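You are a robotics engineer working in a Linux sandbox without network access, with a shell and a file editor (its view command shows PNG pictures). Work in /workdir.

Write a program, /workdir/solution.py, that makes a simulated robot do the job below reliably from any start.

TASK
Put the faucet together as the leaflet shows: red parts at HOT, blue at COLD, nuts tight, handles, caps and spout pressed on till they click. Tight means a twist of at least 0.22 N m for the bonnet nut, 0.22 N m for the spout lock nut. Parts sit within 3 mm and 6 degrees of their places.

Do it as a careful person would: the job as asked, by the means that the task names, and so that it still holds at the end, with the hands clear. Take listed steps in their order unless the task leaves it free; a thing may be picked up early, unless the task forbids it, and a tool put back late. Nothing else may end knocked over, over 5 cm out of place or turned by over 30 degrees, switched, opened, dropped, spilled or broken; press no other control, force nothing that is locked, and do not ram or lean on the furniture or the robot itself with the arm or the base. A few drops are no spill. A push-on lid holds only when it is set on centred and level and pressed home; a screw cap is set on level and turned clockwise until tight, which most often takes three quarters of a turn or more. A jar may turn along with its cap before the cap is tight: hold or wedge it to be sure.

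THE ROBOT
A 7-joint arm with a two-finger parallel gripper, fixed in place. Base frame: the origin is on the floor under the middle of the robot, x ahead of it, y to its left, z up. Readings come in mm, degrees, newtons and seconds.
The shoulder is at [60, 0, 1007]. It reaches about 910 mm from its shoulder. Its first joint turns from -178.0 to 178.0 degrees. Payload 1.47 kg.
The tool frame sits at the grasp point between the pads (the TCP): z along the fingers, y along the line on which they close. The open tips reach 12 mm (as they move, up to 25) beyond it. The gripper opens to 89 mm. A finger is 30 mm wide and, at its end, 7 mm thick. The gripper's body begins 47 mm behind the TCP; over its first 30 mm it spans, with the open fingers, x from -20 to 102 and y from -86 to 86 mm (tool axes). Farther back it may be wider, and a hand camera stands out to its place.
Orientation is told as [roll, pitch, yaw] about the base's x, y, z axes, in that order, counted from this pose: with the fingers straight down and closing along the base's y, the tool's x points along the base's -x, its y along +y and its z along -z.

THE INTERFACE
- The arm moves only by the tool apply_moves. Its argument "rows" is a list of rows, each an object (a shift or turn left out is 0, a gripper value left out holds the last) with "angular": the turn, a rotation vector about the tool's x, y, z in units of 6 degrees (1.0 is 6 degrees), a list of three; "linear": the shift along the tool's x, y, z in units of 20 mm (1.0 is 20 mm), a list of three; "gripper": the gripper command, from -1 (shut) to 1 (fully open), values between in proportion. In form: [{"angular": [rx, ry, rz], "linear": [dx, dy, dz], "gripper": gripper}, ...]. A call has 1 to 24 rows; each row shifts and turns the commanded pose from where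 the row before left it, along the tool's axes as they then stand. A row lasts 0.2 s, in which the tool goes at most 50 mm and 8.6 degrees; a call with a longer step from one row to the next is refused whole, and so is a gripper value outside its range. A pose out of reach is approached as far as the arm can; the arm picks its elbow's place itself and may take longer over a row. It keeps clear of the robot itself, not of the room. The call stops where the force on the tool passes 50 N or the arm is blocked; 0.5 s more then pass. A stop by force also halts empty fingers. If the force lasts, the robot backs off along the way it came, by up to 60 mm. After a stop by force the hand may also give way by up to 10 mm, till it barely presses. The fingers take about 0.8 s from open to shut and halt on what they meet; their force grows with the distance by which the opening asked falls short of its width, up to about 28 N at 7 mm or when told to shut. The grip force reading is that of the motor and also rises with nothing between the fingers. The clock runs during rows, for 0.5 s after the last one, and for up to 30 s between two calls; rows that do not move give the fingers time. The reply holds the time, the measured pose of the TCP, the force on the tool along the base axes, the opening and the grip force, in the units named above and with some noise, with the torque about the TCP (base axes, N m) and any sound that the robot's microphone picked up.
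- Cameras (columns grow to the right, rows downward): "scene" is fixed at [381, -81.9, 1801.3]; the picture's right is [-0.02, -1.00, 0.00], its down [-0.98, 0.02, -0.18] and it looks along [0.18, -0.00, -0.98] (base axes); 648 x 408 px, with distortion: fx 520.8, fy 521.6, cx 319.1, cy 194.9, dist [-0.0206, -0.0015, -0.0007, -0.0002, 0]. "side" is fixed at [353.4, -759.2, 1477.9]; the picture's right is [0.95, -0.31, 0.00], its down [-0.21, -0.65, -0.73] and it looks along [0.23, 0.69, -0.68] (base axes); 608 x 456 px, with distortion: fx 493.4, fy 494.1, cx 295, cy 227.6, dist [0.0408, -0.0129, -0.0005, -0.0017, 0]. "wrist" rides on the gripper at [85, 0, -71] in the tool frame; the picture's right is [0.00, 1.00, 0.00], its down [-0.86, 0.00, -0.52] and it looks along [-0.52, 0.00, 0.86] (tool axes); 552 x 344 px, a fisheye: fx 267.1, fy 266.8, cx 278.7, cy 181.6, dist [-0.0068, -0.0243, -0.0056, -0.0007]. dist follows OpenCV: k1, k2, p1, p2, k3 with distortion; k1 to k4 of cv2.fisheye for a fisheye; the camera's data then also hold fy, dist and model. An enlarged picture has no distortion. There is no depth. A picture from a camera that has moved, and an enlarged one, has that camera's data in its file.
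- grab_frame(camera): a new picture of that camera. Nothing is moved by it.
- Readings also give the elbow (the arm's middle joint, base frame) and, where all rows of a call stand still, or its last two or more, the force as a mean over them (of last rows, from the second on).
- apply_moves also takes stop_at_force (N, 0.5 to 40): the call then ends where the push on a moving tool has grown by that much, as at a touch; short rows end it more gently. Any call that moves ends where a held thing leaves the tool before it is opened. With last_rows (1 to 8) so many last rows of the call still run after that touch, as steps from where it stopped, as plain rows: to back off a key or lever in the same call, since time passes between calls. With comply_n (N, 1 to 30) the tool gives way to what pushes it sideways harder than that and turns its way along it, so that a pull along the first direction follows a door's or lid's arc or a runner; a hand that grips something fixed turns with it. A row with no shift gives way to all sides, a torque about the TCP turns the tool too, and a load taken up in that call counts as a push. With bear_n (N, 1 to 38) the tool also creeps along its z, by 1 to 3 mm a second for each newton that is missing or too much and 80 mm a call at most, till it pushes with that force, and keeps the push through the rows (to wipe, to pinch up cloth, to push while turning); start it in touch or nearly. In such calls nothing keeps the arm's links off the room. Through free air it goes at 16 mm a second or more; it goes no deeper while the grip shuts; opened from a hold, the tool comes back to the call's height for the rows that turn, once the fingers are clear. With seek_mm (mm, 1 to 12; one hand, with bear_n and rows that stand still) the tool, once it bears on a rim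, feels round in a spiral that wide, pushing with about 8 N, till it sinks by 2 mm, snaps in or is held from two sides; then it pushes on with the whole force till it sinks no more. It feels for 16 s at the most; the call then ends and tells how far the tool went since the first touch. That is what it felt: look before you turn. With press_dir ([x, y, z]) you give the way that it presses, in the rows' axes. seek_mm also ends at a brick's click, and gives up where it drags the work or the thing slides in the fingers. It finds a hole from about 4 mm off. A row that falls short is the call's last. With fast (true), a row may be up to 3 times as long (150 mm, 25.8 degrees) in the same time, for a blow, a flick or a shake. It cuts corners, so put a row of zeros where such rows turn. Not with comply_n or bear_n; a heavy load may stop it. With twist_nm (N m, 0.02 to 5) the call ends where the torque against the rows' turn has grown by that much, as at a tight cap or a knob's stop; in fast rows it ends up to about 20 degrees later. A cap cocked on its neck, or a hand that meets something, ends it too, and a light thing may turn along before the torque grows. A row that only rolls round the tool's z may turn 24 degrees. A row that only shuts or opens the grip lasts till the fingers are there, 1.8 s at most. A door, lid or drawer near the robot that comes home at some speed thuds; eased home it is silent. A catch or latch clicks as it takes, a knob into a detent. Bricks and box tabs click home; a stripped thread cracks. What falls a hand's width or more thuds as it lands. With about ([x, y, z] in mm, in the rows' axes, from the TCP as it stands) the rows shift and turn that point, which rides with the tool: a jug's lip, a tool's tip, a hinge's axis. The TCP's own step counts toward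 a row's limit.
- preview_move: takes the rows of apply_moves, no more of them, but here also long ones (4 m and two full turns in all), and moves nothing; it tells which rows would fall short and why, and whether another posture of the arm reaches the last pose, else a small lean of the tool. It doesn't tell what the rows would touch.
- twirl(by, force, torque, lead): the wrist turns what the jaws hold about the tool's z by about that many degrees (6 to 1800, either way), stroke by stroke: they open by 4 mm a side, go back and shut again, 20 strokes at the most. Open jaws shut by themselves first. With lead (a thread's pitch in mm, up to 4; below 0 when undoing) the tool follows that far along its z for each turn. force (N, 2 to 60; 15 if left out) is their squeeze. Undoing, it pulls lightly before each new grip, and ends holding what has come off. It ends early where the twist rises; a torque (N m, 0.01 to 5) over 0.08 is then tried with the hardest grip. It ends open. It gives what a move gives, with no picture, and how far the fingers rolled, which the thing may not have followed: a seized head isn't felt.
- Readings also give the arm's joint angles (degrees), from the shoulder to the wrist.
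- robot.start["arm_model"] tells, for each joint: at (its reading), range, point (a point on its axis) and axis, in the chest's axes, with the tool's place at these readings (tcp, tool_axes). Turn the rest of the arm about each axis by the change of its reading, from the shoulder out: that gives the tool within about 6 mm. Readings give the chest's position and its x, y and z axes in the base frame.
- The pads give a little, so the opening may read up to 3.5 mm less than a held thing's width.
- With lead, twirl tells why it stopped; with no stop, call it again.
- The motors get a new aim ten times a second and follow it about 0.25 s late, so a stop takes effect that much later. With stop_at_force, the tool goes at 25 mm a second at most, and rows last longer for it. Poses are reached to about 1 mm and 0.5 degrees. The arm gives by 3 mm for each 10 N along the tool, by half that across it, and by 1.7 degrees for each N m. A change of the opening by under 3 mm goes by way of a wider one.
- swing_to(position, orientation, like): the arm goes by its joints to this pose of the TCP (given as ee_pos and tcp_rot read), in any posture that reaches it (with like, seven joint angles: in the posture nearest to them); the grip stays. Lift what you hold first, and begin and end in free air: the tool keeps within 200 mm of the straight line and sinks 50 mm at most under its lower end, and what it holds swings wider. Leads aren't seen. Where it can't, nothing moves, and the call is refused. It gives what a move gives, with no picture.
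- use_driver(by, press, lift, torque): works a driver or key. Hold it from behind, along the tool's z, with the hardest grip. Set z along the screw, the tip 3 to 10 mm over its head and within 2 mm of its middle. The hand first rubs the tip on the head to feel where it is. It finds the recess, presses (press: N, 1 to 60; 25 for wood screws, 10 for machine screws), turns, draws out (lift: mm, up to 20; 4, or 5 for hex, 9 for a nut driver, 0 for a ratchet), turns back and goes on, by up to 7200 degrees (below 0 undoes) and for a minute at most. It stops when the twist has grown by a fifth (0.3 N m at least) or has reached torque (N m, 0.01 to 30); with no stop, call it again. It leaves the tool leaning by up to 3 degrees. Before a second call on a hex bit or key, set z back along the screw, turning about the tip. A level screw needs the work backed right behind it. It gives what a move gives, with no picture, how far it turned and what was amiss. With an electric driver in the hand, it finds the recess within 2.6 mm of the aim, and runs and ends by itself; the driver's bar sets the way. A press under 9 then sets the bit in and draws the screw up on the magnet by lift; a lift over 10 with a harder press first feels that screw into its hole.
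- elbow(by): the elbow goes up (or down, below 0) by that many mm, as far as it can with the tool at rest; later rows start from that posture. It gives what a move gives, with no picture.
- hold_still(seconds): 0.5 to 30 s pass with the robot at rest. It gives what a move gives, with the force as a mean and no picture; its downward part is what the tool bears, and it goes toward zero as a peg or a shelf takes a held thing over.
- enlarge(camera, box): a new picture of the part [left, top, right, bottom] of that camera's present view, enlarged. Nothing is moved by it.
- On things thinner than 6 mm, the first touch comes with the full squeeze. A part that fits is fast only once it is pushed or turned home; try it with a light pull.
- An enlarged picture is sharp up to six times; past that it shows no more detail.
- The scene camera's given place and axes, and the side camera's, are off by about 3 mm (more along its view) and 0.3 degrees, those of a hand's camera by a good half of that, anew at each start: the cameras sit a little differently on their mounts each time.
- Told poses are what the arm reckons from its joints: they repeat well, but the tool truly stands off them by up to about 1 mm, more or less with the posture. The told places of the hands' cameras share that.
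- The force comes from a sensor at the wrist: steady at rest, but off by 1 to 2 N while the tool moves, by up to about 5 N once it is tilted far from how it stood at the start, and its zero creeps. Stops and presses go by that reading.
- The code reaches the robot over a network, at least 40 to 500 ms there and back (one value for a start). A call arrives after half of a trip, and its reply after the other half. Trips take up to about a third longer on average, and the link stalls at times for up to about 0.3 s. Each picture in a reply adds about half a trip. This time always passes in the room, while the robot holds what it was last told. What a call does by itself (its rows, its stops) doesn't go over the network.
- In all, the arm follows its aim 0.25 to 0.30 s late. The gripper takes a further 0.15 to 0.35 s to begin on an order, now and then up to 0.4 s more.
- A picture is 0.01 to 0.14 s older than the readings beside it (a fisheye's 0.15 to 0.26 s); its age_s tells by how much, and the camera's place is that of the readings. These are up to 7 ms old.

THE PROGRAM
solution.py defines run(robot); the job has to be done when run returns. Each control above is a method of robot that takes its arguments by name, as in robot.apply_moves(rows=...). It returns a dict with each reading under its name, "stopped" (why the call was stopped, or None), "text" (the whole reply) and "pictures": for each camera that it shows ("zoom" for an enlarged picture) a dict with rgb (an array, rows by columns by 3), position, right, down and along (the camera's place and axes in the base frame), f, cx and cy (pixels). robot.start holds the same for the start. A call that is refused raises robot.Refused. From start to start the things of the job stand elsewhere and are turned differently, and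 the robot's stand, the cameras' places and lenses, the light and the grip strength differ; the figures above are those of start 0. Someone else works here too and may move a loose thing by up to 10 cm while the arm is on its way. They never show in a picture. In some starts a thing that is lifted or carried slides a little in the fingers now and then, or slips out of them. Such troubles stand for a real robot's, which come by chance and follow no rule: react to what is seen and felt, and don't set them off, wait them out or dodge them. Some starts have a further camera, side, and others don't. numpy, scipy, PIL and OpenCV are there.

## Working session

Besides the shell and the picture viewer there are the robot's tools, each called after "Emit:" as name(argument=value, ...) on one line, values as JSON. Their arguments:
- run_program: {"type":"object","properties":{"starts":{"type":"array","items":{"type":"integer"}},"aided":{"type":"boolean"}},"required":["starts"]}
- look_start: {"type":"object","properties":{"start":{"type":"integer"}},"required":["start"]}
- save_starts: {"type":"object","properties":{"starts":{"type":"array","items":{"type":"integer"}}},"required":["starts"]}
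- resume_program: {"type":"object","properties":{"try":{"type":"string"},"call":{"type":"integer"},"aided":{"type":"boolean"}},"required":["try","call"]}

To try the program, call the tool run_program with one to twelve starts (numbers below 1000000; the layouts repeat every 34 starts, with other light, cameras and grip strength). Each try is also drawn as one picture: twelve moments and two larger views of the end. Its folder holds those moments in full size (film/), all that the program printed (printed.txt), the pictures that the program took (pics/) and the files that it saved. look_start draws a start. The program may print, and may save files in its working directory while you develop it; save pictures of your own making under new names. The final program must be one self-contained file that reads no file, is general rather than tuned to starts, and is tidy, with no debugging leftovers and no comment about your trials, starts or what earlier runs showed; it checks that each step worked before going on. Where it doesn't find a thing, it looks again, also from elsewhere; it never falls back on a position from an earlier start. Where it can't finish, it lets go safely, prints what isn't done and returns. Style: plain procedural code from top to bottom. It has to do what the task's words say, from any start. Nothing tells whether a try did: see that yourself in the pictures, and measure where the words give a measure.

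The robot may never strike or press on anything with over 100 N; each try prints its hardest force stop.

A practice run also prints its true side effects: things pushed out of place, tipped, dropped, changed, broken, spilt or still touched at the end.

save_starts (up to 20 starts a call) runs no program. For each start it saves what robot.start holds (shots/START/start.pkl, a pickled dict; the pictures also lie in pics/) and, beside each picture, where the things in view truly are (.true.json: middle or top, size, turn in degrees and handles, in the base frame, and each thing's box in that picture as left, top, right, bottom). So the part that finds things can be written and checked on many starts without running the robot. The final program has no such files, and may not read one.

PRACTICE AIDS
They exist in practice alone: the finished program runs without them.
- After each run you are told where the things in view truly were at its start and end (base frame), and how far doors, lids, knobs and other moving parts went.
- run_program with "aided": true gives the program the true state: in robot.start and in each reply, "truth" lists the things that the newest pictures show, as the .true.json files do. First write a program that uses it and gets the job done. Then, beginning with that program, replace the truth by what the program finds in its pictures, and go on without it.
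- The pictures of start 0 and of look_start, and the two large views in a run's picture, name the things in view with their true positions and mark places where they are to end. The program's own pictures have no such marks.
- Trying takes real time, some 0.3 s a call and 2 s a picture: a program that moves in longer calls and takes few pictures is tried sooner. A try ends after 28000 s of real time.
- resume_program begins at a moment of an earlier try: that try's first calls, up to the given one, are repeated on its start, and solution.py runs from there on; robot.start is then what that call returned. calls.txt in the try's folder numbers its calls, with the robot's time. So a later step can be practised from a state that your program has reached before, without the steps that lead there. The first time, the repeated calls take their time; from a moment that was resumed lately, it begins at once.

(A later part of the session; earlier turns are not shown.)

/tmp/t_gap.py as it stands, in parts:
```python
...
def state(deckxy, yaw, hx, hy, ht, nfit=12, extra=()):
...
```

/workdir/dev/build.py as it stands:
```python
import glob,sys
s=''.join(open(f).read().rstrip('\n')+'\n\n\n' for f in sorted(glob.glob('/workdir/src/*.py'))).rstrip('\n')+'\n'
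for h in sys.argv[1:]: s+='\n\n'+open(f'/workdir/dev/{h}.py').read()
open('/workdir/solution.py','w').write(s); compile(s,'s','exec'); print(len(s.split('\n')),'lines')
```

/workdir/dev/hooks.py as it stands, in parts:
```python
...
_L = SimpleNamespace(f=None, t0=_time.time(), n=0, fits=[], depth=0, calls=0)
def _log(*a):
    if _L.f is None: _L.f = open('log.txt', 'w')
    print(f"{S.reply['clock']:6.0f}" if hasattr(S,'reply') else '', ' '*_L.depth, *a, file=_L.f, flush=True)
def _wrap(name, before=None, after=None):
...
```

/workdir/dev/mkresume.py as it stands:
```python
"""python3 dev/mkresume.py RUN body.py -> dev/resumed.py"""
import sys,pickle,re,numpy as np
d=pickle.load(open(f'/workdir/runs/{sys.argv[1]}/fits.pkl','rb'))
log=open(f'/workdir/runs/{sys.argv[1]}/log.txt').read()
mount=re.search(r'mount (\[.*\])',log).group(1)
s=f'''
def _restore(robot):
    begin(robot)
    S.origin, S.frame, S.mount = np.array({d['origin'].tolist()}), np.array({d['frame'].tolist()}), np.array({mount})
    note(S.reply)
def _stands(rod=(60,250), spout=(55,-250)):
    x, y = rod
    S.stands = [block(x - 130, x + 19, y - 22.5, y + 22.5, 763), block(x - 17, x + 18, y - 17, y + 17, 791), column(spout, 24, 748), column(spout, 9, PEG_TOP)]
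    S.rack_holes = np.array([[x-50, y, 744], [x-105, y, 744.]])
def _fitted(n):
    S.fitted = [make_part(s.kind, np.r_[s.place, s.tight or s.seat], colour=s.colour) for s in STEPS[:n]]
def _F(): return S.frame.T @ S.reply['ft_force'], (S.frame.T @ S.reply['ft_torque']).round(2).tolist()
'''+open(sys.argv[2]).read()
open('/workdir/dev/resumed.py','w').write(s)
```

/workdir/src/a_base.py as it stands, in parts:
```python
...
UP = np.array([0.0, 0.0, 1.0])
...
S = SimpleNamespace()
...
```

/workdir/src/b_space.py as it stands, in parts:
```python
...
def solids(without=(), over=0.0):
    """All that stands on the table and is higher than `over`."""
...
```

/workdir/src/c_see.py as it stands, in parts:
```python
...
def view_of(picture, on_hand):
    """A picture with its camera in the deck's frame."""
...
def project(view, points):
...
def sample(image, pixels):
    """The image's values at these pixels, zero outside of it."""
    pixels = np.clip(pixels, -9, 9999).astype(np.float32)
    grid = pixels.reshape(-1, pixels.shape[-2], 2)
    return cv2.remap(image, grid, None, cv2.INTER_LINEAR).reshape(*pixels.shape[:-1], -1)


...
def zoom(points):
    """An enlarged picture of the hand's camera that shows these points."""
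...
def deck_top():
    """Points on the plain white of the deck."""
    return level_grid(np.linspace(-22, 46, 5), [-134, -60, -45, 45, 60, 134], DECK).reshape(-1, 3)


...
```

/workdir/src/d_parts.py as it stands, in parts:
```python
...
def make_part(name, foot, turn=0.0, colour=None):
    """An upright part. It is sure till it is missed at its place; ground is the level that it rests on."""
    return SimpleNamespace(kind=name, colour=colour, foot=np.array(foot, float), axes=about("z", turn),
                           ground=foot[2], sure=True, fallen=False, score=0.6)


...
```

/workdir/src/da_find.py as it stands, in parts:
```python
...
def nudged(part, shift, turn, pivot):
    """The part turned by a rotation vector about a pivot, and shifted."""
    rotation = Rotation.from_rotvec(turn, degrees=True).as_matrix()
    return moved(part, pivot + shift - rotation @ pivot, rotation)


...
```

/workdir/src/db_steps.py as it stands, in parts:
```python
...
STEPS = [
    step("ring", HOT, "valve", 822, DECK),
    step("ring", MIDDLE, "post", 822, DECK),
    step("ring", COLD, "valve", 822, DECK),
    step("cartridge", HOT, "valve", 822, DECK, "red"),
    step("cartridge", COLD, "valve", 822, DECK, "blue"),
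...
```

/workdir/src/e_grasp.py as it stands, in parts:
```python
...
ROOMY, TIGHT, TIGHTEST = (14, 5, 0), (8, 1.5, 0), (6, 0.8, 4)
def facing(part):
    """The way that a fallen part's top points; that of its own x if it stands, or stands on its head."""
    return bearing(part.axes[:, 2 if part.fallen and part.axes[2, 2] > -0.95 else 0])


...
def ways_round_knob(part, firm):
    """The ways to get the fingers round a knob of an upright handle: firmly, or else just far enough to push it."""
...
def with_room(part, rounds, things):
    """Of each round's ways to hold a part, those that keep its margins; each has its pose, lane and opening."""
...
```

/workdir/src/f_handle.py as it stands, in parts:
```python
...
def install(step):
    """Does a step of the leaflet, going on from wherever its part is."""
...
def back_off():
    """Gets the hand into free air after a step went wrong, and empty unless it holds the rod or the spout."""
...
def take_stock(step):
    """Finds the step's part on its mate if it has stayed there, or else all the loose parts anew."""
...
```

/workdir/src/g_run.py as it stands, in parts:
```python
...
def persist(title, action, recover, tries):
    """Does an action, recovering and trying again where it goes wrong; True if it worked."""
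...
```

```bash
cd /workdir; cat > /tmp/body28.py <<'E'
def run(robot):
    import glob, json
    _restore(robot); _stands([60.6,250],[55,-250]); _fitted(12); S.off_centre=[-1.0]
    S.homes={'rod':np.array([60.6,250,744.]),'spout':np.array([55,-250,748.])}
    S.loose=[make_part('spout',[55,-250,748]),make_part('rod',[60.6,250,744]),make_part('cap',[-135,122,740],0,'red'),make_part('cap',[-144.7,-180.1,740],0,'blue'),make_part('handle',[-0.2,-173.9,740],82.2)]
    def load(p):
        j=json.load(open(p[:-4]+'.json')); j['rgb']=cv2.imread(p)[...,::-1]; j['position']=np.array(j['position']); return view_of(j,True)
    ps=sorted(glob.glob('/workdir/runs/078_start28/pics/*zoom.png')); m=S.mount; S.mount=np.zeros(6); v=load(ps[0])
    white=np.median(sample(v.rgb,project(v,deck_top())),axis=0); S.balance=white.mean()/white
    S.backdrop=[load(p) for p in ps[3:8]]; S.mount=m
    for step in STEPS[12:13]:
        S.clicked=False
        if not persist(step.title, lambda: install(step), lambda: (back_off(), take_stock(step)), 2): break
    print('fitted',len(S.fitted))
    _pickle.dump(dict(fits=_L.fits, origin=S.origin, frame=S.frame), open('fits.pkl', 'wb'))
E
sed -n 55,75p dev/hooks.py | cut -c1-220
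cat >> dev/hooks.py <<'E'
_wrap('reach_for', before=lambda p, g: _log(' reach', p.kind, p.foot, 'facing', round(facing(p)), 'pose', g.pose, 'side', g.side, 'open', g.opening, 'twist', g.twist, 'depth', g.depth) if hasattr(g, 'knob') else None)
E
python3 dev/mkresume.py 078_start28 /tmp/body28.py; python3 dev/build.py hooks resumed
cat > /tmp/t_gap7.py <<'E'
exec(open('/tmp/t_gap.py').read().split("if __name__")[0])
h=state((626,315),45,10,-171.1,62); things=solids([h],over=741)
firm, slight = ways_round_knob(h, True), ways_round_knob(h, False)
turned = {turn: nudged(h, 0, turn * UP, h.foot) for turn in range(-60, 61, 12) if turn}
print({turn: len(list(with_room(turned[turn], [(firm, TIGHTEST)], things))) for turn in turned})
for g in list(with_room(h,[(slight,TIGHTEST)],things))[:10]: print(g.knob,g.twist,g.lean,g.side,g.depth,g.pose)
E
python3 /tmp/t_gap7.py
```

```text
    _L.fits.append(dict(n=_L.n, who='identify', part=find, seen=r, wanted=wanted, view=_pack(_L.zooms[1]), views=[_pack(v) for v in _L.zooms], screens=solids([find], over=find.ground + 5)))
_wrap('identify', before=lambda *a: _time.time(), after=_ident)
_wrap('take_in', before=lambda finds, t, p: t or _log(' finds', [(f.kind, middle_of(f).round().astype(int).tolist(), _tilt(f), round(float(f.score), 2)) for f in sorted(finds, key=lambda f: -f.score) if (f.kind, f.colour
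_wrap("set_down", after=lambda r, m, **k: _log(' set down', _desc(r), 'pose', S.pose, 'j', S.reply['joint angles']))
_wrap('refine', after=_refine)
_wrap('install', before=lambda step, *a: _log('== STEP', step.title, 'real', round(_time.time() - _L.t0), 'calls', _L.calls))
_wrap('survey', after=lambda r, m, *a, **k: _log('survey', [(p.kind, p.foot.round().astype(int).tolist(), round(float(getattr(p, 'score', 0)), 2)) for p in S.loose], 'missing', missing()))
_wrap('take', before=lambda p, g: _log(' pick', p.kind, p.foot, 'pose', g.pose, 'side', g.side, 'slack', round(g.opening - g.width), *([_desc(p), 'depth', g.depth, 'hold', (g.width, g.height, g.offset), 'next', g.next_le
      after=lambda r, m, p, g: _log(' picked open', S.opening, 'grip', S.reply['finger_force'], 'held', S.held.foot, 'j', S.reply['joint angles']))
_wrap('ease', after=lambda r, m, h, f: _log('  ease left %.1f' % (h - held_part().foot[2]), 'push', S.force - S.no_load))
_wrap('settle', after=lambda r, m, pose: _log('  settle miss', S.pose - pose, 'pose', pose))
_wrap('lower', after=lambda r, m, h, f, *a: _log('  lower', f, 'gap %.1f' % r, 'F', S.frame.T @ S.reply['ft_force'], 'xy', held_part().foot[:2], 'click' if S.clicked else ''))
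_wrap('measure_deck', after=lambda r, m: _log('deck', S.origin, round(bearing(S.frame[:, 0]), 1), 'shoulder', S.shoulder, 'mount', S.mount.round(2).tolist()))
_wrap('swing', before=lambda p: _log('swing from', S.reply['joint angles']), after=lambda r, m, p: _log('swung', r, S.reply['joint angles']))
_run = run
def run(robot):
    try: _run(robot)
    except Exception as e:
        _log('CRASH', _tb.format_exc()[-900:]); print('CRASH', repr(e))
    _log('END real', round(_time.time() - _L.t0), 'calls', _L.calls, 'fitted', len(S.fitted))
    _pickle.dump(dict(fits=_L.fits, origin=S.origin, frame=S.frame), open('fits.pkl', 'wb'))
2276 lines
{-60: 0, -48: 1, -36: 8, -24: 0, -12: 0, 12: 0, 24: 0, 36: 0, 48: 1, 60: 0}
```

Emit:
resume_program(try="078_start28", call=282)

```text
start 28: the program ran to its end; ended at 1114 s after 69 calls; force stops 0; side effects: none; picture: runs/079_start28/film.png
truly, at the start (base frame, mm): base ring middle [359.0, 260.0, 744.0], turned -155.0 degrees; base ring middle [446.0, 137.0, 744.0], turned -174.0 degrees; base ring middle [750.0, 45.0, 744.0], turned 8.0 degrees; red cartridge middle [392.0, 312.0, 771.0], turned -120.0 degrees; tall trim bell middle [359.0, 398.0, 757.0], turned -96.0 degrees; blue cartridge middle [537.0, 327.0, 771.0], turned 175.0 degrees; tall trim bell middle [626.0, 58.0, 757.0], turned 45.0 degrees; low spout collar middle [605.0, 182.0, 751.0], turned -40.0 degrees; lift rod middle [491.0, 534.0, 805.0], turned -45.0 degrees; bonnet nut middle [492.0, 242.0, 751.0], turned 149.0 degrees; cross handle middle [498.0, 453.0, 753.0], turned -57.0 degrees; red index cap middle [444.0, 305.0, 747.0], turned -98.0 degrees; bonnet nut middle [566.0, 118.0, 751.0], turned -51.0 degrees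; cross handle middle [749.0, 192.0, 753.0], turned -142.0 degrees; blue index cap middle [679.0, 109.0, 747.0], turned 155.0 degrees; spout lock nut middle [552.0, 263.0, 746.0], turned 130.0 degrees
truly, at the end (base frame, mm): base ring middle [553.0, 386.0, 802.0], turned -158.0 degrees; base ring middle [625.0, 314.0, 802.0], turned -165.0 degrees; base ring middle [698.0, 243.0, 802.0], turned 25.0 degrees; red cartridge middle [553.0, 386.0, 829.0], turned -124.0 degrees; tall trim bell middle [553.0, 387.0, 823.0], turned -111.0 degrees; blue cartridge middle [697.0, 243.0, 829.0], turned 161.0 degrees; tall trim bell middle [697.0, 243.0, 823.0], turned 60.0 degrees; low spout collar middle [626.0, 315.0, 817.0], turned -30.0 degrees; lift rod middle [491.0, 534.0, 805.0], turned -45.0 degrees; bonnet nut middle [554.0, 387.0, 823.0], turned 138.0 degrees; cross handle middle [554.0, 387.0, 859.0], turned -43.0 degrees; red index cap middle [444.0, 305.0, 747.0], turned -98.0 degrees; bonnet nut middle [698.0, 243.0, 823.0], turned -63.0 degrees; cross handle middle [698.0, 243.0, 859.0], turned -135.0 degrees; blue index cap middle [651.0, 84.0, 747.0], turned 165.0 degrees; spout lock nut middle [626.0, 315.0, 812.0], turned 119.0 degrees
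fitted 13
```

```bash
cd /workdir; cut -c1-210 runs/079_start28/log.txt; sed -n '/^def seen_on_mate/,/field = /p' src/f_handle.py
```

```text
   957  == STEP handle at COLD real 786 calls 2
   957   reach handle [  -0.2 -173.9  740. ] facing 82 pose [ -38.8 -169.6  778.7   -7.8   60. ] side -11 open 19 twist 0 depth 2
   966     fit 1 look_closely handle at [  -0.1 -174.1  740. ] d [ 0.1 -0.2  0. ] rot [0.  0.  0.7] share 0.89 n 94
   982  swing from [16.6, 10.4, -6.0, 88.9, 1.0, 80.4, -0.5]
   984  swung True [22.6, -0.4, 0.4, 100.4, 0.1, 80.3, -6.0]
   999   identify 2  handle mid [  -0.1 -174.1  753. ] tilt 0 facing 106 under 740.0 score 0.60 ->  handle mid [  -0.3 -175.8  753. ] tilt 0 facing 11 under 740.0 score 0.61 17s
   999   pick handle [  -0.3 -175.8  740. ] pose [ -35.6 -187.1  771.1   26.    60. ] side -5 slack 8
   999   reach handle [  -0.3 -175.8  740. ] facing 11 pose [ -35.6 -187.1  771.1   26.    60. ] side -5 open 19 twist 15 depth 7
  1012     fit 3 look_closely handle at [   0.1 -176.9  740. ] d [ 0.4 -0.2  0. ] rot [0.  0.  0.2] share 0.86 n 112
  1023   picked open 9.9 grip 24.4 held [-8.9  5.5 47.3] j [-49.2, 97.6, 77.2, 86.3, -41.0, 34.6, -68.4]
  1041  swing from [-46.8, 26.5, 74.9, 87.5, -25.7, 85.6, 17.5]
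  1044  swung True [13.6, -0.6, 9.6, 100.6, 0.1, 80.1, -5.9]
  1062   identify 4  handle mid [-145.7 -260.   754.2] tilt 0 facing 12 under 741.2 score 0.61 ->  handle mid [-146.1 -255.   753. ] tilt 0 facing 25 under 740.0 score 0.55 20s
  1062   pick handle [-146.1 -255.   740. ] pose [-146.4 -256.   768.8  -19.8    0. ] side 0 slack 14
  1072     fit 5 look_closely handle at [-146.  -254.7  740. ] d [0.1 0.3 0. ] rot [0.  0.  0.1] share 0.85 n 112
  1080   picked open 43.2 grip 24.5 held [ 0.1 -1.  28.7] j [-2.6, 47.1, 7.0, 81.7, -6.1, 51.3, -19.3]
  1089     fit 6 fitted handle at [-25.7 -77.3 874.6] d [-0.9  0.6 -0. ] rot [-0.2  0.7 -0. ] share 0.92 n 112
  1089     fit 7 measure_mate stem at [   0.6 -102.3  798. ] d [ 0.6 -0.7  0. ] rot [0. 0. 0.] share 0.67 n 52
  1095    settle miss [ 0.  -0.3  0.2  0.2 -0.1] pose [   1.1 -103.2  890.2  -45.1   -0.4]
  1097    lower 4 gap 13.0 F [-0.5 -0.4 -0.6] xy [   0.5 -102.3] 
  1101     fit 8 fitted handle at [-24.4 -77.1 874.5] d [ 0.1 -0.   0.2] rot [-0.1 -0.1 -0. ] share 0.92 n 112
  1101     fit 9 measure_mate stem at [  -0.8 -100.7  798. ] d [-0.8  0.9  0. ] rot [0. 0. 0.] share 0.88 n 52
  1108    settle miss [-0.2  0.2  1.1 -0.3 -0.2] pose [  -0.5 -101.6  890.4  -45.1   -0.3]
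  1110     ~ ['heard: snap'] F [ 1.6 -2.8 -0.6] open 42.9 pose [   0.7 -102.5  875.1  -45.4   -0.1]
  1110    lower 4 gap 0.2 F [ 1.6 -2.8 -0.6] xy [   0.5 -101.7] click
  1114     fit 10 seen_on_mate handle at [  -0.1 -101.6  846.6] d [-0.1  0.   0.6] rot [ 0.   0.  -0.8] share 0.82 n 112
def seen_on_mate(step, heights, turns=(0,)):
    """The step's part, if it is seen from where the hand is to sit on its mate at one of these heights and turns."""
    options = [make_part(step.kind, [*step.place, z], turn, step.colour) for z, turn in product(heights, turns)]
    view, screens = picture_of(options[0], options[len(turns) // 2], options[-1]), solids(S.loose, over=min(heights) + 33)
    screens = screens[np.hypot(*(screens[:, :2] - step.place).T) > 1] if step.kind == "spout" else screens
    field = edge_field(view, options[0].foot, 0.8)
```

```bash
cd /workdir; python3 dev/build.py; python3 -m py_compile solution.py; python3 -m pyflakes solution.py 2>/dev/null | head; awk 'length>124' solution.py | wc -l; grep -c "_log\|_wrap\|pickle" solution.py; cp -r src /tmp/src_bak_080; cp solution.py /tmp/solution_080.py; for n in 32 33 62 65 54 57 60 63 184 187 205 216; do ls -d runs/*_start$n 2>/dev/null; done
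```

```text
2169 lines
0
0
```

Emit:
run_program(starts=[32,33,62,65,54,57,60,63,184,187,205,216])

```text
start 32: the program ran to its end; ended at 1015 s after 391 calls; force stops 0; side effects: none; picture: runs/080_start32/film.png
truly, at the start (base frame, mm): base ring middle [284.0, 499.0, 744.0], turned 130.0 degrees; base ring middle [543.0, 286.0, 744.0], turned -150.0 degrees; base ring middle [613.0, 92.0, 744.0], turned -41.0 degrees; red cartridge middle [467.0, 423.0, 771.0], turned -155.0 degrees; tall trim bell middle [307.0, 410.0, 757.0], turned 41.0 degrees; blue cartridge middle [435.0, 367.0, 771.0], turned 175.0 degrees; tall trim bell middle [576.0, 175.0, 757.0], turned 66.0 degrees; low spout collar middle [700.0, 172.0, 751.0], turned 115.0 degrees; lift rod middle [456.0, 640.0, 805.0], turned -45.0 degrees; bonnet nut middle [419.0, 309.0, 751.0], turned 55.0 degrees; cross handle middle [468.0, 564.0, 753.0], turned -136.0 degrees; red index cap middle [391.0, 497.0, 747.0], turned 135.0 degrees; bonnet nut middle [454.0, 256.0, 751.0], turned -74.0 degrees; cross handle middle [625.0, 255.0, 753.0], turned -41.0 degrees; blue index cap middle [562.0, 369.0, 747.0], turned -49.0 degrees; spout lock nut middle [503.0, 382.0, 746.0], turned 124.0 degrees
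truly, at the end (base frame, mm): base ring middle [591.0, 421.0, 802.0], turned 103.0 degrees; base ring middle [519.0, 493.0, 802.0], turned -134.0 degrees; base ring middle [662.0, 350.0, 802.0], turned -20.0 degrees; red cartridge middle [518.0, 493.0, 829.0], turned -154.0 degrees; tall trim bell middle [519.0, 493.0, 823.0], turned 29.0 degrees; blue cartridge middle [662.0, 348.0, 829.0], turned 160.0 degrees; tall trim bell middle [662.0, 349.0, 823.0], turned -28.0 degrees; low spout collar middle [590.0, 420.0, 817.0], turned 138.0 degrees; lift rod middle [617.0, 447.0, 813.0], turned -64.0 degrees; bonnet nut middle [518.0, 493.0, 823.0], turned 40.0 degrees; cross handle middle [662.0, 349.0, 859.0], turned -45.0 degrees; red index cap middle [518.0, 493.0, 874.0], turned 125.0 degrees; bonnet nut middle [662.0, 349.0, 823.0], turned 173.0 degrees; cross handle middle [518.0, 493.0, 859.0], turned -45.0 degrees; blue index cap middle [662.0, 349.0, 874.0], turned -55.0 degrees; spout lock nut middle [590.0, 421.0, 812.0], turned 107.0 degrees
The faucet is put together.

start 33: the program ran to its end; ended at 238 s after 192 calls; force stops 0; side effects: none; picture: runs/080_start33/film.png
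truly, at the start (base frame, mm): base ring middle [316.0, 261.0, 744.0], turned -31.0 degrees; base ring middle [590.0, 0.0, 744.0], turned 88.0 degrees; base ring middle [883.0, 191.0, 744.0], turned -64.0 degrees; red cartridge middle [230.0, 298.0, 771.0], turned 124.0 degrees; tall trim bell middle [314.0, 408.0, 757.0], turned 41.0 degrees; blue cartridge middle [260.0, 381.0, 771.0], turned -173.0 degrees; tall trim bell middle [733.0, 3.0, 757.0], turned -121.0 degrees; low spout collar middle [496.0, 159.0, 751.0], turned -55.0 degrees; lift rod middle [456.0, 499.0, 805.0], turned -45.0 degrees; bonnet nut middle [422.0, 202.0, 751.0], turned 97.0 degrees; cross handle middle [407.0, 347.0, 753.0], turned 21.0 degrees; red index cap middle [468.0, 288.0, 747.0], turned -137.0 degrees; bonnet nut middle [549.0, 108.0, 751.0], turned 137.0 degrees; cross handle middle [665.0, 82.0, 753.0], turned -135.0 degrees; blue index cap middle [599.0, 134.0, 747.0], turned 25.0 degrees; spout lock nut middle [512.0, 248.0, 746.0], turned 0.0 degrees
truly, at the end (base frame, mm): base ring middle [519.0, 351.0, 802.0], turned -39.0 degrees; base ring middle [590.0, 279.0, 802.0], turned 116.0 degrees; base ring middle [883.0, 191.0, 744.0], turned -64.0 degrees; red cartridge middle [230.0, 298.0, 771.0], turned 124.0 degrees; tall trim bell middle [314.0, 408.0, 757.0], turned 41.0 degrees; blue cartridge middle [260.0, 381.0, 771.0], turned -173.0 degrees; tall trim bell middle [733.0, 3.0, 757.0], turned -121.0 degrees; low spout collar middle [496.0, 159.0, 751.0], turned -55.0 degrees; lift rod middle [456.0, 499.0, 805.0], turned -45.0 degrees; bonnet nut middle [422.0, 202.0, 751.0], turned 97.0 degrees; cross handle middle [407.0, 347.0, 753.0], turned 21.0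 degrees; red index cap middle [468.0, 288.0, 747.0], turned -137.0 degrees; bonnet nut middle [549.0, 108.0, 751.0], turned 137.0 degrees; cross handle middle [665.0, 82.0, 753.0], turned -135.0 degrees; blue index cap middle [599.0, 134.0, 747.0], turned 25.0 degrees; spout lock nut middle [512.0, 248.0, 746.0], turned 0.0 degrees
ring at COLD: there is no room to take the ring
ring at COLD: there is no room to take the ring
ring at COLD: there is no room to take the ring
ring at COLD: there is no room to take the ring
ring at COLD: there is no room to take the ring
ring at COLD: there is no room to take the ring
ring at COLD: there is no room to take the ring
ring at COLD: there is no room to take the ring
Not done: ring at COLD; red cartridge at HOT; blue cartridge at COLD; bonnet nut at HOT; bonnet nut at COLD; lock nut on the middle post; bell at HOT; bell at COLD; collar on the middle post; handle at HOT; handle at COLD; red cap at HOT; blue cap at COLD; rod in its hole; spout on the middle post

start 62: the program ran to its end; ended at 1169 s after 477 calls; force stops 0; side effects: none; picture: runs/080_start62/film.png
truly, at the start (base frame, mm): base ring middle [359.0, 260.0, 744.0], turned -155.0 degrees; base ring middle [446.0, 136.0, 744.0], turned -174.0 degrees; base ring middle [750.0, 45.0, 744.0], turned 8.0 degrees; red cartridge middle [392.0, 312.0, 771.0], turned -120.0 degrees; tall trim bell middle [359.0, 398.0, 757.0], turned -96.0 degrees; blue cartridge middle [537.0, 327.0, 771.0], turned 175.0 degrees; tall trim bell middle [626.0, 58.0, 757.0], turned 45.0 degrees; low spout collar middle [605.0, 181.0, 751.0], turned -40.0 degrees; lift rod middle [491.0, 534.0, 805.0], turned -45.0 degrees; bonnet nut middle [492.0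, 242.0, 751.0], turned 149.0 degrees; cross handle middle [498.0, 453.0, 753.0], turned -57.0 degrees; red index cap middle [444.0, 305.0, 747.0], turned -98.0 degrees; bonnet nut middle [566.0, 118.0, 751.0], turned -51.0 degrees; cross handle middle [749.0, 191.0, 753.0], turned -142.0 degrees; blue index cap middle [679.0, 109.0, 747.0], turned 155.0 degrees; spout lock nut middle [552.0, 263.0, 746.0], turned 130.0 degrees
truly, at the end (base frame, mm): base ring middle [554.0, 386.0, 802.0], turned -158.0 degrees; base ring middle [626.0, 315.0, 802.0], turned -171.0 degrees; base ring middle [697.0, 242.0, 802.0], turned 26.0 degrees; red cartridge middle [554.0, 387.0, 829.0], turned -124.0 degrees; tall trim bell middle [554.0, 386.0, 823.0], turned -111.0 degrees; blue cartridge middle [698.0, 243.0, 829.0], turned 161.0 degrees; tall trim bell middle [698.0, 243.0, 823.0], turned 60.0 degrees; low spout collar middle [625.0, 315.0, 817.0], turned -30.0 degrees; lift rod middle [653.0, 341.0, 813.0], turned -66.0 degrees; bonnet nut middle [554.0, 387.0, 823.0], turned 139.0 degrees; cross handle middle [554.0, 387.0, 859.0], turned -46.0 degrees; red index cap middle [554.0, 387.0, 874.0], turned -98.0 degrees; bonnet nut middle [698.0, 243.0, 823.0], turned -72.0 degrees; cross handle middle [698.0, 243.0, 859.0], turned -135.0 degrees; blue index cap middle [698.0, 243.0, 874.0], turned 177.0 degrees; spout lock nut middle [626.0, 315.0, 812.0], turned 120.0 degrees
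bonnet nut at HOT: the arm was stopped on its way
The faucet is put together.

start 65: the program ran to its end; ended at 1301 s after 493 calls; force stops 0; side effects: none; picture: runs/080_start65/film.png
truly, at the start (base frame, mm): base ring middle [224.0, -402.0, 744.0], turned 109.0 degrees; base ring middle [314.0, -436.0, 744.0], turned 56.0 degrees; base ring middle [2.0, -692.0, 744.0], turned -47.0 degrees; red cartridge middle [570.0, -520.0, 771.0], turned 42.0 degrees; tall trim bell middle [356.0, -298.0, 757.0], turned 85.0 degrees; blue cartridge middle [375.0, -384.0, 771.0], turned -158.0 degrees; tall trim bell middle [99.0, -669.0, 757.0], turned -140.0 degrees; low spout collar middle [206.0, -602.0, 751.0], turned -133.0 degrees; lift rod middle [534.0, -491.0, 805.0], turned -135.0 degrees; bonnet nut middle [203.0, -487.0, 751.0], turned 30.0 degrees; cross handle middle [418.0, -452.0, 753.0], turned -63.0 degrees; red index cap middle [337.0, -498.0, 747.0], turned -93.0 degrees; bonnet nut middle [121.0, -542.0, 751.0], turned 154.0 degrees; cross handle middle [182.0, -738.0, 753.0], turned -101.0 degrees; blue index cap middle [155.0, -631.0, 747.0], turned -160.0 degrees; spout lock nut middle [277.0, -525.0, 746.0], turned -150.0 degrees
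truly, at the end (base frame, mm): base ring middle [314.0, -626.0, 802.0], turned 99.0 degrees; base ring middle [387.0, -555.0, 802.0], turned 56.0 degrees; base ring middle [243.0, -698.0, 802.0], turned -28.0 degrees; red cartridge middle [386.0, -554.0, 829.0], turned 26.0 degrees; tall trim bell middle [386.0, -553.0, 823.0], turned 75.0 degrees; blue cartridge middle [242.0, -698.0, 829.0], turned 57.0 degrees; tall trim bell middle [242.0, -697.0, 823.0], turned -127.0 degrees; low spout collar middle [314.0, -626.0, 817.0], turned -147.0 degrees; lift rod middle [341.0, -652.0, 813.0], turned -156.0 degrees; bonnet nut middle [387.0, -554.0, 823.0], turned 23.0 degrees; cross handle middle [386.0, -554.0, 859.0], turned -45.0 degrees; red index cap middle [386.0, -554.0, 874.0], turned -90.0 degrees; bonnet nut middle [243.0, -698.0, 823.0], turned 23.0 degrees; cross handle middle [243.0, -698.0, 859.0], turned -135.0 degrees; blue index cap middle [243.0, -698.0, 874.0], turned -155.0 degrees; spout lock nut middle [315.0, -626.0, 812.0], turned -162.0 degrees
collar on the middle post: the arm was stopped on its way
The faucet is put together.

start 54: the program ran to its end; ended at 972 s after 387 calls; force stops 0; side effects: none; picture: runs/080_start54/film.png
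truly, at the start (base frame, mm): base ring middle [260.0, 411.0, 744.0], turned -56.0 degrees; base ring middle [448.0, 208.0, 744.0], turned -51.0 degrees; base ring middle [682.0, 62.0, 744.0], turned 98.0 degrees; red cartridge middle [404.0, 590.0, 771.0], turned -37.0 degrees; tall trim bell middle [330.0, 463.0, 757.0], turned -132.0 degrees; blue cartridge middle [494.0, 653.0, 771.0], turned -37.0 degrees; tall trim bell middle [557.0, 84.0, 757.0], turned 6.0 degrees; low spout collar middle [527.0, 246.0, 751.0], turned 36.0 degrees; lift rod middle [456.0, 569.0, 805.0], turned -45.0 degrees; bonnet nut middle [386.0, 263.0, 751.0], turned -51.0 degrees; cross handle middle [395.0, 405.0, 753.0], turned -65.0 degrees; red index cap middle [462.0, 374.0, 747.0], turned 47.0 degrees; bonnet nut middle [502.0, 136.0, 751.0], turned -51.0 degrees; cross handle middle [655.0, 172.0, 753.0], turned 112.0 degrees; blue index cap middle [576.0, 206.0, 747.0], turned -44.0 degrees; spout lock nut middle [502.0, 339.0, 746.0], turned 103.0 degrees
truly, at the end (base frame, mm): base ring middle [662.0, 278.0, 802.0], turned -95.0 degrees; base ring middle [518.0, 422.0, 802.0], turned -36.0 degrees; base ring middle [591.0, 350.0, 802.0], turned 125.0 degrees; red cartridge middle [519.0, 422.0, 829.0], turned -53.0 degrees; tall trim bell middle [519.0, 422.0, 823.0], turned -150.0 degrees; blue cartridge middle [663.0, 279.0, 829.0], turned -68.0 degrees; tall trim bell middle [663.0, 279.0, 823.0], turned 22.0 degrees; low spout collar middle [590.0, 350.0, 817.0], turned 42.0 degrees; lift rod middle [618.0, 376.0, 813.0], turned -66.0 degrees; bonnet nut middle [519.0, 422.0, 823.0], turned -63.0 degrees; cross handle middle [519.0, 422.0, 859.0], turned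 -45.0 degrees; red index cap middle [519.0, 422.0, 874.0], turned 48.0 degrees; bonnet nut middle [662.0, 278.0, 823.0], turned -67.0 degrees; cross handle middle [662.0, 278.0, 859.0], turned 137.0 degrees; blue index cap middle [662.0, 278.0, 874.0], turned -41.0 degrees; spout lock nut middle [590.0, 350.0, 812.0], turned 86.0 degrees
The faucet is put together.

start 57: the program ran to its end; ended at 1083 s after 392 calls; force stops 0; side effects: none; picture: runs/080_start57/film.png
truly, at the start (base frame, mm): base ring middle [303.0, 260.0, 744.0], turned -33.0 degrees; base ring middle [503.0, 54.0, 744.0], turned 137.0 degrees; base ring middle [672.0, 22.0, 744.0], turned 157.0 degrees; red cartridge middle [512.0, 621.0, 771.0], turned 84.0 degrees; tall trim bell middle [332.0, 562.0, 757.0], turned -75.0 degrees; blue cartridge middle [471.0, 206.0, 771.0], turned 88.0 degrees; tall trim bell middle [575.0, -35.0, 757.0], turned 91.0 degrees; low spout collar middle [381.0, 180.0, 751.0], turned 127.0 degrees; lift rod middle [421.0, 534.0, 805.0], turned -45.0 degrees; bonnet nut middle [374.0, 388.0, 751.0], turned 67.0 degrees; cross handle middle [244.0, 381.0, 753.0], turned 142.0 degrees; red index cap middle [428.0, 321.0, 747.0], turned -17.0 degrees; bonnet nut middle [485.0, 150.0, 751.0], turned 127.0 degrees; cross handle middle [586.0, 91.0, 753.0], turned -26.0 degrees; blue index cap middle [556.0, 238.0, 747.0], turned -180.0 degrees; spout lock nut middle [401.0, 265.0, 746.0], turned -49.0 degrees
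truly, at the end (base frame, mm): base ring middle [483.0, 386.0, 802.0], turned -36.0 degrees; base ring middle [556.0, 315.0, 802.0], turned 163.0 degrees; base ring middle [627.0, 242.0, 802.0], turned 179.0 degrees; red cartridge middle [484.0, 386.0, 829.0], turned 71.0 degrees; tall trim bell middle [484.0, 386.0, 823.0], turned -96.0 degrees; blue cartridge middle [627.0, 243.0, 829.0], turned 85.0 degrees; tall trim bell middle [627.0, 243.0, 823.0], turned 118.0 degrees; low spout collar middle [555.0, 315.0, 817.0], turned 131.0 degrees; lift rod middle [581.0, 342.0, 813.0], turned -67.0 degrees; bonnet nut middle [483.0, 387.0, 823.0], turned 33.0 degrees; cross handle middle [483.0, 387.0, 859.0], turned 134.0 degrees; red index cap middle [483.0, 387.0, 874.0], turned -15.0 degrees; bonnet nut middle [627.0, 243.0, 823.0], turned 110.0 degrees; cross handle middle [627.0, 243.0, 859.0], turned -45.0 degrees; blue index cap middle [627.0, 243.0, 874.0], turned 178.0 degrees; spout lock nut middle [555.0, 315.0, 812.0], turned -65.0 degrees
The faucet is put together.

start 60: the program ran to its end; ended at 948 s after 371 calls; force stops 0; side effects: none; picture: runs/080_start60/film.png
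truly, at the start (base frame, mm): base ring middle [247.0, 389.0, 744.0], turned 16.0 degrees; base ring middle [477.0, 324.0, 744.0], turned -140.0 degrees; base ring middle [742.0, 175.0, 744.0], turned 111.0 degrees; red cartridge middle [426.0, 287.0, 771.0], turned -113.0 degrees; tall trim bell middle [220.0, 535.0, 757.0], turned -3.0 degrees; blue cartridge middle [282.0, 585.0, 771.0], turned -152.0 degrees; tall trim bell middle [511.0, 141.0, 757.0], turned -113.0 degrees; low spout collar middle [593.0, 90.0, 751.0], turned 26.0 degrees; lift rod middle [385.0, 640.0, 805.0], turned -45.0 degrees; bonnet nut middle [354.0, 339.0, 751.0], turned -65.0 degrees; cross handle middle [283.0, 469.0, 753.0], turned -40.0 degrees; red index cap middle [376.0, 457.0, 747.0], turned -136.0 degrees; bonnet nut middle [444.0, 208.0, 751.0], turned -149.0 degrees; cross handle middle [566.0, 207.0, 753.0], turned -44.0 degrees; blue index cap middle [494.0, 260.0, 747.0], turned -138.0 degrees; spout lock nut middle [423.0, 378.0, 746.0], turned 6.0 degrees
truly, at the end (base frame, mm): base ring middle [519.0, 421.0, 802.0], turned -6.0 degrees; base ring middle [448.0, 493.0, 802.0], turned -125.0 degrees; base ring middle [591.0, 350.0, 802.0], turned 130.0 degrees; red cartridge middle [448.0, 493.0, 829.0], turned -100.0 degrees; tall trim bell middle [448.0, 493.0, 823.0], turned -23.0 degrees; blue cartridge middle [591.0, 349.0, 829.0], turned 173.0 degrees; tall trim bell middle [591.0, 349.0, 823.0], turned -97.0 degrees; low spout collar middle [519.0, 420.0, 817.0], turned 60.0 degrees; lift rod middle [546.0, 448.0, 813.0], turned -65.0 degrees; bonnet nut middle [448.0, 493.0, 823.0], turned -82.0 degrees; cross handle middle [448.0, 493.0, 859.0],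 turned -47.0 degrees; red index cap middle [448.0, 493.0, 874.0], turned -139.0 degrees; bonnet nut middle [591.0, 349.0, 823.0], turned -160.0 degrees; cross handle middle [591.0, 349.0, 859.0], turned -46.0 degrees; blue index cap middle [591.0, 349.0, 874.0], turned -135.0 degrees; spout lock nut middle [520.0, 421.0, 812.0], turned -12.0 degrees
The faucet is put together.

start 63: the program ran to its end; ended at 1037 s after 386 calls; force stops 0; side effects: none; picture: runs/080_start63/film.png
truly, at the start (base frame, mm): base ring middle [224.0, 359.0, 744.0], turned -147.0 degrees; base ring middle [392.0, 230.0, 744.0], turned -41.0 degrees; base ring middle [641.0, 202.0, 744.0], turned 58.0 degrees; red cartridge middle [360.0, 276.0, 771.0], turned 38.0 degrees; tall trim bell middle [188.0, 491.0, 757.0], turned 167.0 degrees; blue cartridge middle [299.0, 330.0, 771.0], turned -30.0 degrees; tall trim bell middle [608.0, 72.0, 757.0], turned -170.0 degrees; low spout collar middle [494.0, 236.0, 751.0], turned 41.0 degrees; lift rod middle [385.0, 569.0, 805.0], turned -45.0 degrees; bonnet nut middle [300.0, 261.0, 751.0], turned 29.0 degrees; cross handle middle [319.0, 400.0, 753.0], turned -45.0 degrees; red index cap middle [367.0, 348.0, 747.0], turned 93.0 degrees; bonnet nut middle [403.0, 140.0, 751.0], turned -130.0 degrees; cross handle middle [561.0, 165.0, 753.0], turned -49.0 degrees; blue index cap middle [539.0, 106.0, 747.0], turned 33.0 degrees; spout lock nut middle [419.0, 331.0, 746.0], turned -42.0 degrees
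truly, at the end (base frame, mm): base ring middle [591.0, 278.0, 802.0], turned 174.0 degrees; base ring middle [448.0, 421.0, 802.0], turned -29.0 degrees; base ring middle [520.0, 350.0, 802.0], turned 75.0 degrees; red cartridge middle [448.0, 422.0, 829.0], turned 43.0 degrees; tall trim bell middle [448.0, 422.0, 823.0], turned 139.0 degrees; blue cartridge middle [592.0, 278.0, 829.0], turned -57.0 degrees; tall trim bell middle [593.0, 278.0, 823.0], turned -150.0 degrees; low spout collar middle [520.0, 351.0, 817.0], turned 51.0 degrees; lift rod middle [547.0, 377.0, 813.0], turned -68.0 degrees; bonnet nut middle [448.0, 422.0, 823.0], turned 8.0 degrees; cross handle middle [448.0, 422.0, 859.0], turned -46.0 degrees; red index cap middle [448.0, 422.0, 874.0], turned 92.0 degrees; bonnet nut middle [592.0, 278.0, 823.0], turned -147.0 degrees; cross handle middle [592.0, 278.0, 859.0], turned -45.0 degrees; blue index cap middle [592.0, 278.0, 874.0], turned 47.0 degrees; spout lock nut middle [520.0, 350.0, 812.0], turned -58.0 degrees
The faucet is put together.

start 184: the program ran to its end; ended at 1120 s after 447 calls; force stops 0; side effects: none; picture: runs/080_start184/film.png
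truly, at the start (base frame, mm): base ring middle [288.0, 369.0, 744.0], turned -114.0 degrees; base ring middle [433.0, 135.0, 744.0], turned 86.0 degrees; base ring middle [680.0, 174.0, 744.0], turned -55.0 degrees; red cartridge middle [382.0, 324.0, 771.0], turned -151.0 degrees; tall trim bell middle [466.0, 600.0, 757.0], turned 35.0 degrees; blue cartridge middle [247.0, 426.0, 771.0], turned 17.0 degrees; tall trim bell middle [619.0, 15.0, 757.0], turned 80.0 degrees; low spout collar middle [513.0, 206.0, 751.0], turned -36.0 degrees; lift rod middle [421.0, 534.0, 805.0], turned -45.0 degrees; bonnet nut middle [366.0, 241.0, 751.0], turned 104.0 degrees; cross handle middle [390.0, 416.0, 753.0], turned 132.0 degrees; red index cap middle [470.0, 312.0, 747.0], turned -132.0 degrees; bonnet nut middle [511.0, 46.0, 751.0], turned -111.0 degrees; cross handle middle [600.0, 123.0, 753.0], turned -62.0 degrees; blue index cap middle [576.0, 186.0, 747.0], turned 120.0 degrees; spout lock nut middle [439.0, 269.0, 746.0], turned -50.0 degrees
truly, at the end (base frame, mm): base ring middle [483.0, 386.0, 802.0], turned -129.0 degrees; base ring middle [627.0, 243.0, 802.0], turned 89.0 degrees; base ring middle [555.0, 315.0, 802.0], turned -37.0 degrees; red cartridge middle [483.0, 386.0, 829.0], turned -153.0 degrees; tall trim bell middle [484.0, 386.0, 823.0], turned 22.0 degrees; blue cartridge middle [626.0, 243.0, 829.0], turned -26.0 degrees; tall trim bell middle [627.0, 243.0, 823.0], turned 102.0 degrees; low spout collar middle [555.0, 315.0, 817.0], turned -27.0 degrees; lift rod middle [582.0, 342.0, 813.0], turned -68.0 degrees; bonnet nut middle [483.0, 387.0, 823.0], turned 88.0 degrees; cross handle middle [483.0, 387.0, 859.0], turned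 135.0 degrees; red index cap middle [483.0, 387.0, 874.0], turned -128.0 degrees; bonnet nut middle [627.0, 243.0, 823.0], turned -113.0 degrees; cross handle middle [627.0, 243.0, 859.0], turned -47.0 degrees; blue index cap middle [627.0, 243.0, 874.0], turned 123.0 degrees; spout lock nut middle [555.0, 315.0, 812.0], turned -61.0 degrees
The faucet is put together.

start 187: the program ran to its end; ended at 979 s after 371 calls; force stops 0; side effects: none; picture: runs/080_start187/film.png
truly, at the start (base frame, mm): base ring middle [355.0, 305.0, 744.0], turned -49.0 degrees; base ring middle [482.0, 187.0, 744.0], turned -43.0 degrees; base ring middle [740.0, 63.0, 744.0], turned 35.0 degrees; red cartridge middle [454.0, 288.0, 771.0], turned 151.0 degrees; tall trim bell middle [302.0, 370.0, 757.0], turned 173.0 degrees; blue cartridge middle [402.0, 424.0, 771.0], turned -96.0 degrees; tall trim bell middle [582.0, 82.0, 757.0], turned 59.0 degrees; low spout collar middle [603.0, 211.0, 751.0], turned -40.0 degrees; lift rod middle [491.0, 534.0, 805.0], turned -45.0 degrees; bonnet nut middle [427.0, 241.0, 751.0], turned -125.0 degrees; cross handle middle [426.0, 366.0, 753.0], turned -43.0 degrees; red index cap middle [489.0, 335.0, 747.0], turned -111.0 degrees; bonnet nut middle [521.0, 118.0, 751.0], turned -116.0 degrees; cross handle middle [676.0, 116.0, 753.0], turned -45.0 degrees; blue index cap middle [633.0, 155.0, 747.0], turned -63.0 degrees; spout lock nut middle [527.0, 273.0, 746.0], turned 114.0 degrees
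truly, at the end (base frame, mm): base ring middle [626.0, 314.0, 802.0], turned -66.0 degrees; base ring middle [554.0, 387.0, 802.0], turned -29.0 degrees; base ring middle [698.0, 242.0, 802.0], turned 51.0 degrees; red cartridge middle [554.0, 386.0, 829.0], turned 153.0 degrees; tall trim bell middle [555.0, 387.0, 823.0], turned 154.0 degrees; blue cartridge middle [697.0, 243.0, 829.0], turned -127.0 degrees; tall trim bell middle [698.0, 243.0, 823.0], turned 71.0 degrees; low spout collar middle [626.0, 316.0, 817.0], turned -34.0 degrees; lift rod middle [653.0, 342.0, 813.0], turned -65.0 degrees; bonnet nut middle [554.0, 387.0, 823.0], turned -139.0 degrees; cross handle middle [554.0, 387.0, 859.0], turned -47.0 degrees; red index cap middle [554.0, 387.0, 874.0], turned -112.0 degrees; bonnet nut middle [698.0, 243.0, 823.0], turned -132.0 degrees; cross handle middle [698.0, 243.0, 859.0], turned -45.0 degrees; blue index cap middle [698.0, 243.0, 874.0], turned -57.0 degrees; spout lock nut middle [626.0, 315.0, 812.0], turned 101.0 degrees
The faucet is put together.

start 205: the program ran to its end; ended at 1221 s after 507 calls; force stops 0; side effects: none; picture: runs/080_start205/film.png
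truly, at the start (base frame, mm): base ring middle [413.0, 325.0, 744.0], turned 40.0 degrees; base ring middle [521.0, 208.0, 744.0], turned -51.0 degrees; base ring middle [774.0, 96.0, 744.0], turned -7.0 degrees; red cartridge middle [455.0, 578.0, 771.0], turned -14.0 degrees; tall trim bell middle [340.0, 445.0, 757.0], turned -37.0 degrees; blue cartridge middle [505.0, 467.0, 771.0], turned -27.0 degrees; tall trim bell middle [659.0, 78.0, 757.0], turned 40.0 degrees; low spout collar middle [608.0, 234.0, 751.0], turned 43.0 degrees; lift rod middle [527.0, 569.0, 805.0], turned -45.0 degrees; bonnet nut middle [446.0, 251.0, 751.0], turned -32.0 degrees; cross handle middle [455.0, 401.0, 753.0], turned -43.0 degrees; red index cap middle [497.0, 325.0, 747.0], turned -69.0 degrees; bonnet nut middle [566.0, 149.0, 751.0], turned 166.0 degrees; cross handle middle [706.0, 159.0, 753.0], turned 93.0 degrees; blue index cap middle [647.0, 195.0, 747.0], turned -38.0 degrees; spout lock nut middle [559.0, 311.0, 746.0], turned -9.0 degrees
truly, at the end (base frame, mm): base ring middle [590.0, 421.0, 802.0], turned 35.0 degrees; base ring middle [661.0, 350.0, 802.0], turned -44.0 degrees; base ring middle [733.0, 278.0, 802.0], turned 9.0 degrees; red cartridge middle [589.0, 422.0, 829.0], turned -52.0 degrees; tall trim bell middle [589.0, 423.0, 823.0], turned -60.0 degrees; blue cartridge middle [733.0, 279.0, 829.0], turned 173.0 degrees; tall trim bell middle [734.0, 278.0, 823.0], turned -171.0 degrees; low spout collar middle [661.0, 349.0, 817.0], turned 80.0 degrees; lift rod middle [688.0, 377.0, 813.0], turned -65.0 degrees; bonnet nut middle [589.0, 422.0, 823.0], turned -48.0 degrees; cross handle middle [589.0, 422.0, 859.0], turned -48.0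 degrees; red index cap middle [589.0, 422.0, 874.0], turned -67.0 degrees; bonnet nut middle [733.0, 278.0, 823.0], turned 47.0 degrees; cross handle middle [733.0, 278.0, 859.0], turned 45.0 degrees; blue index cap middle [733.0, 278.0, 874.0], turned -34.0 degrees; spout lock nut middle [661.0, 350.0, 812.0], turned -23.0 degrees
red cartridge at HOT: the arm was stopped on its way
bonnet nut at COLD: the bonnet nut has shifted in the fingers
The faucet is put together.

start 216: the program ran to its end; ended at 1854 s after 848 calls; force stops 0; side effects: none; picture: runs/080_start216/film.png
truly, at the start (base frame, mm): base ring middle [391.0, 452.0, 744.0], turned 123.0 degrees; base ring middle [495.0, 197.0, 744.0], turned -134.0 degrees; base ring middle [722.0, 46.0, 744.0], turned -147.0 degrees; red cartridge middle [410.0, 576.0, 771.0], turned 89.0 degrees; tall trim bell middle [318.0, 399.0, 757.0], turned -67.0 degrees; blue cartridge middle [430.0, 404.0, 771.0], turned 51.0 degrees; tall trim bell middle [606.0, 184.0, 757.0], turned 144.0 degrees; low spout collar middle [578.0, 273.0, 751.0], turned -56.0 degrees; lift rod middle [491.0, 605.0, 805.0], turned -45.0 degrees; bonnet nut middle [417.0, 328.0, 751.0], turned 169.0 degrees; cross handle middle [490.0, 508.0, 753.0], turned 21.0 degrees; red index cap middle [476.0, 379.0, 747.0], turned 145.0 degrees; bonnet nut middle [555.0, 132.0, 751.0], turned -93.0 degrees; cross handle middle [680.0, 122.0, 753.0], turned -24.0 degrees; blue index cap middle [629.0, 241.0, 747.0], turned -60.0 degrees; spout lock nut middle [525.0, 326.0, 746.0], turned 70.0 degrees
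truly, at the end (base frame, mm): base ring middle [554.0, 458.0, 802.0], turned 112.0 degrees; base ring middle [626.0, 385.0, 802.0], turned -124.0 degrees; base ring middle [697.0, 314.0, 802.0], turned -124.0 degrees; red cartridge middle [554.0, 457.0, 829.0], turned 73.0 degrees; tall trim bell middle [554.0, 458.0, 823.0], turned -82.0 degrees; blue cartridge middle [698.0, 314.0, 829.0], turned -97.0 degrees; tall trim bell middle [698.0, 312.0, 823.0], turned 46.0 degrees; low spout collar middle [625.0, 386.0, 817.0], turned -49.0 degrees; lift rod middle [652.0, 412.0, 813.0], turned -65.0 degrees; bonnet nut middle [554.0, 457.0, 823.0], turned 153.0 degrees; cross handle middle [554.0, 457.0, 859.0], turned 45.0 degrees; red index cap middle [554.0, 457.0, 874.0], turned 148.0 degrees; bonnet nut middle [698.0, 314.0, 823.0], turned 141.0 degrees; cross handle middle [698.0, 314.0, 859.0], turned -43.0 degrees; blue index cap middle [698.0, 314.0, 874.0], turned -73.0 degrees; spout lock nut middle [626.0, 385.0, 812.0], turned 64.0 degrees
blue cartridge at COLD: the arm was stopped on its way
blue cap at COLD: the arm was stopped on its way
spout on the middle post: the arm was stopped on its way
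spout on the middle post: the spout is not in the fingers
spout on the middle post: something is in the way of the spout
spout on the middle post: something is in the way of the spout
The faucet is put together.
```

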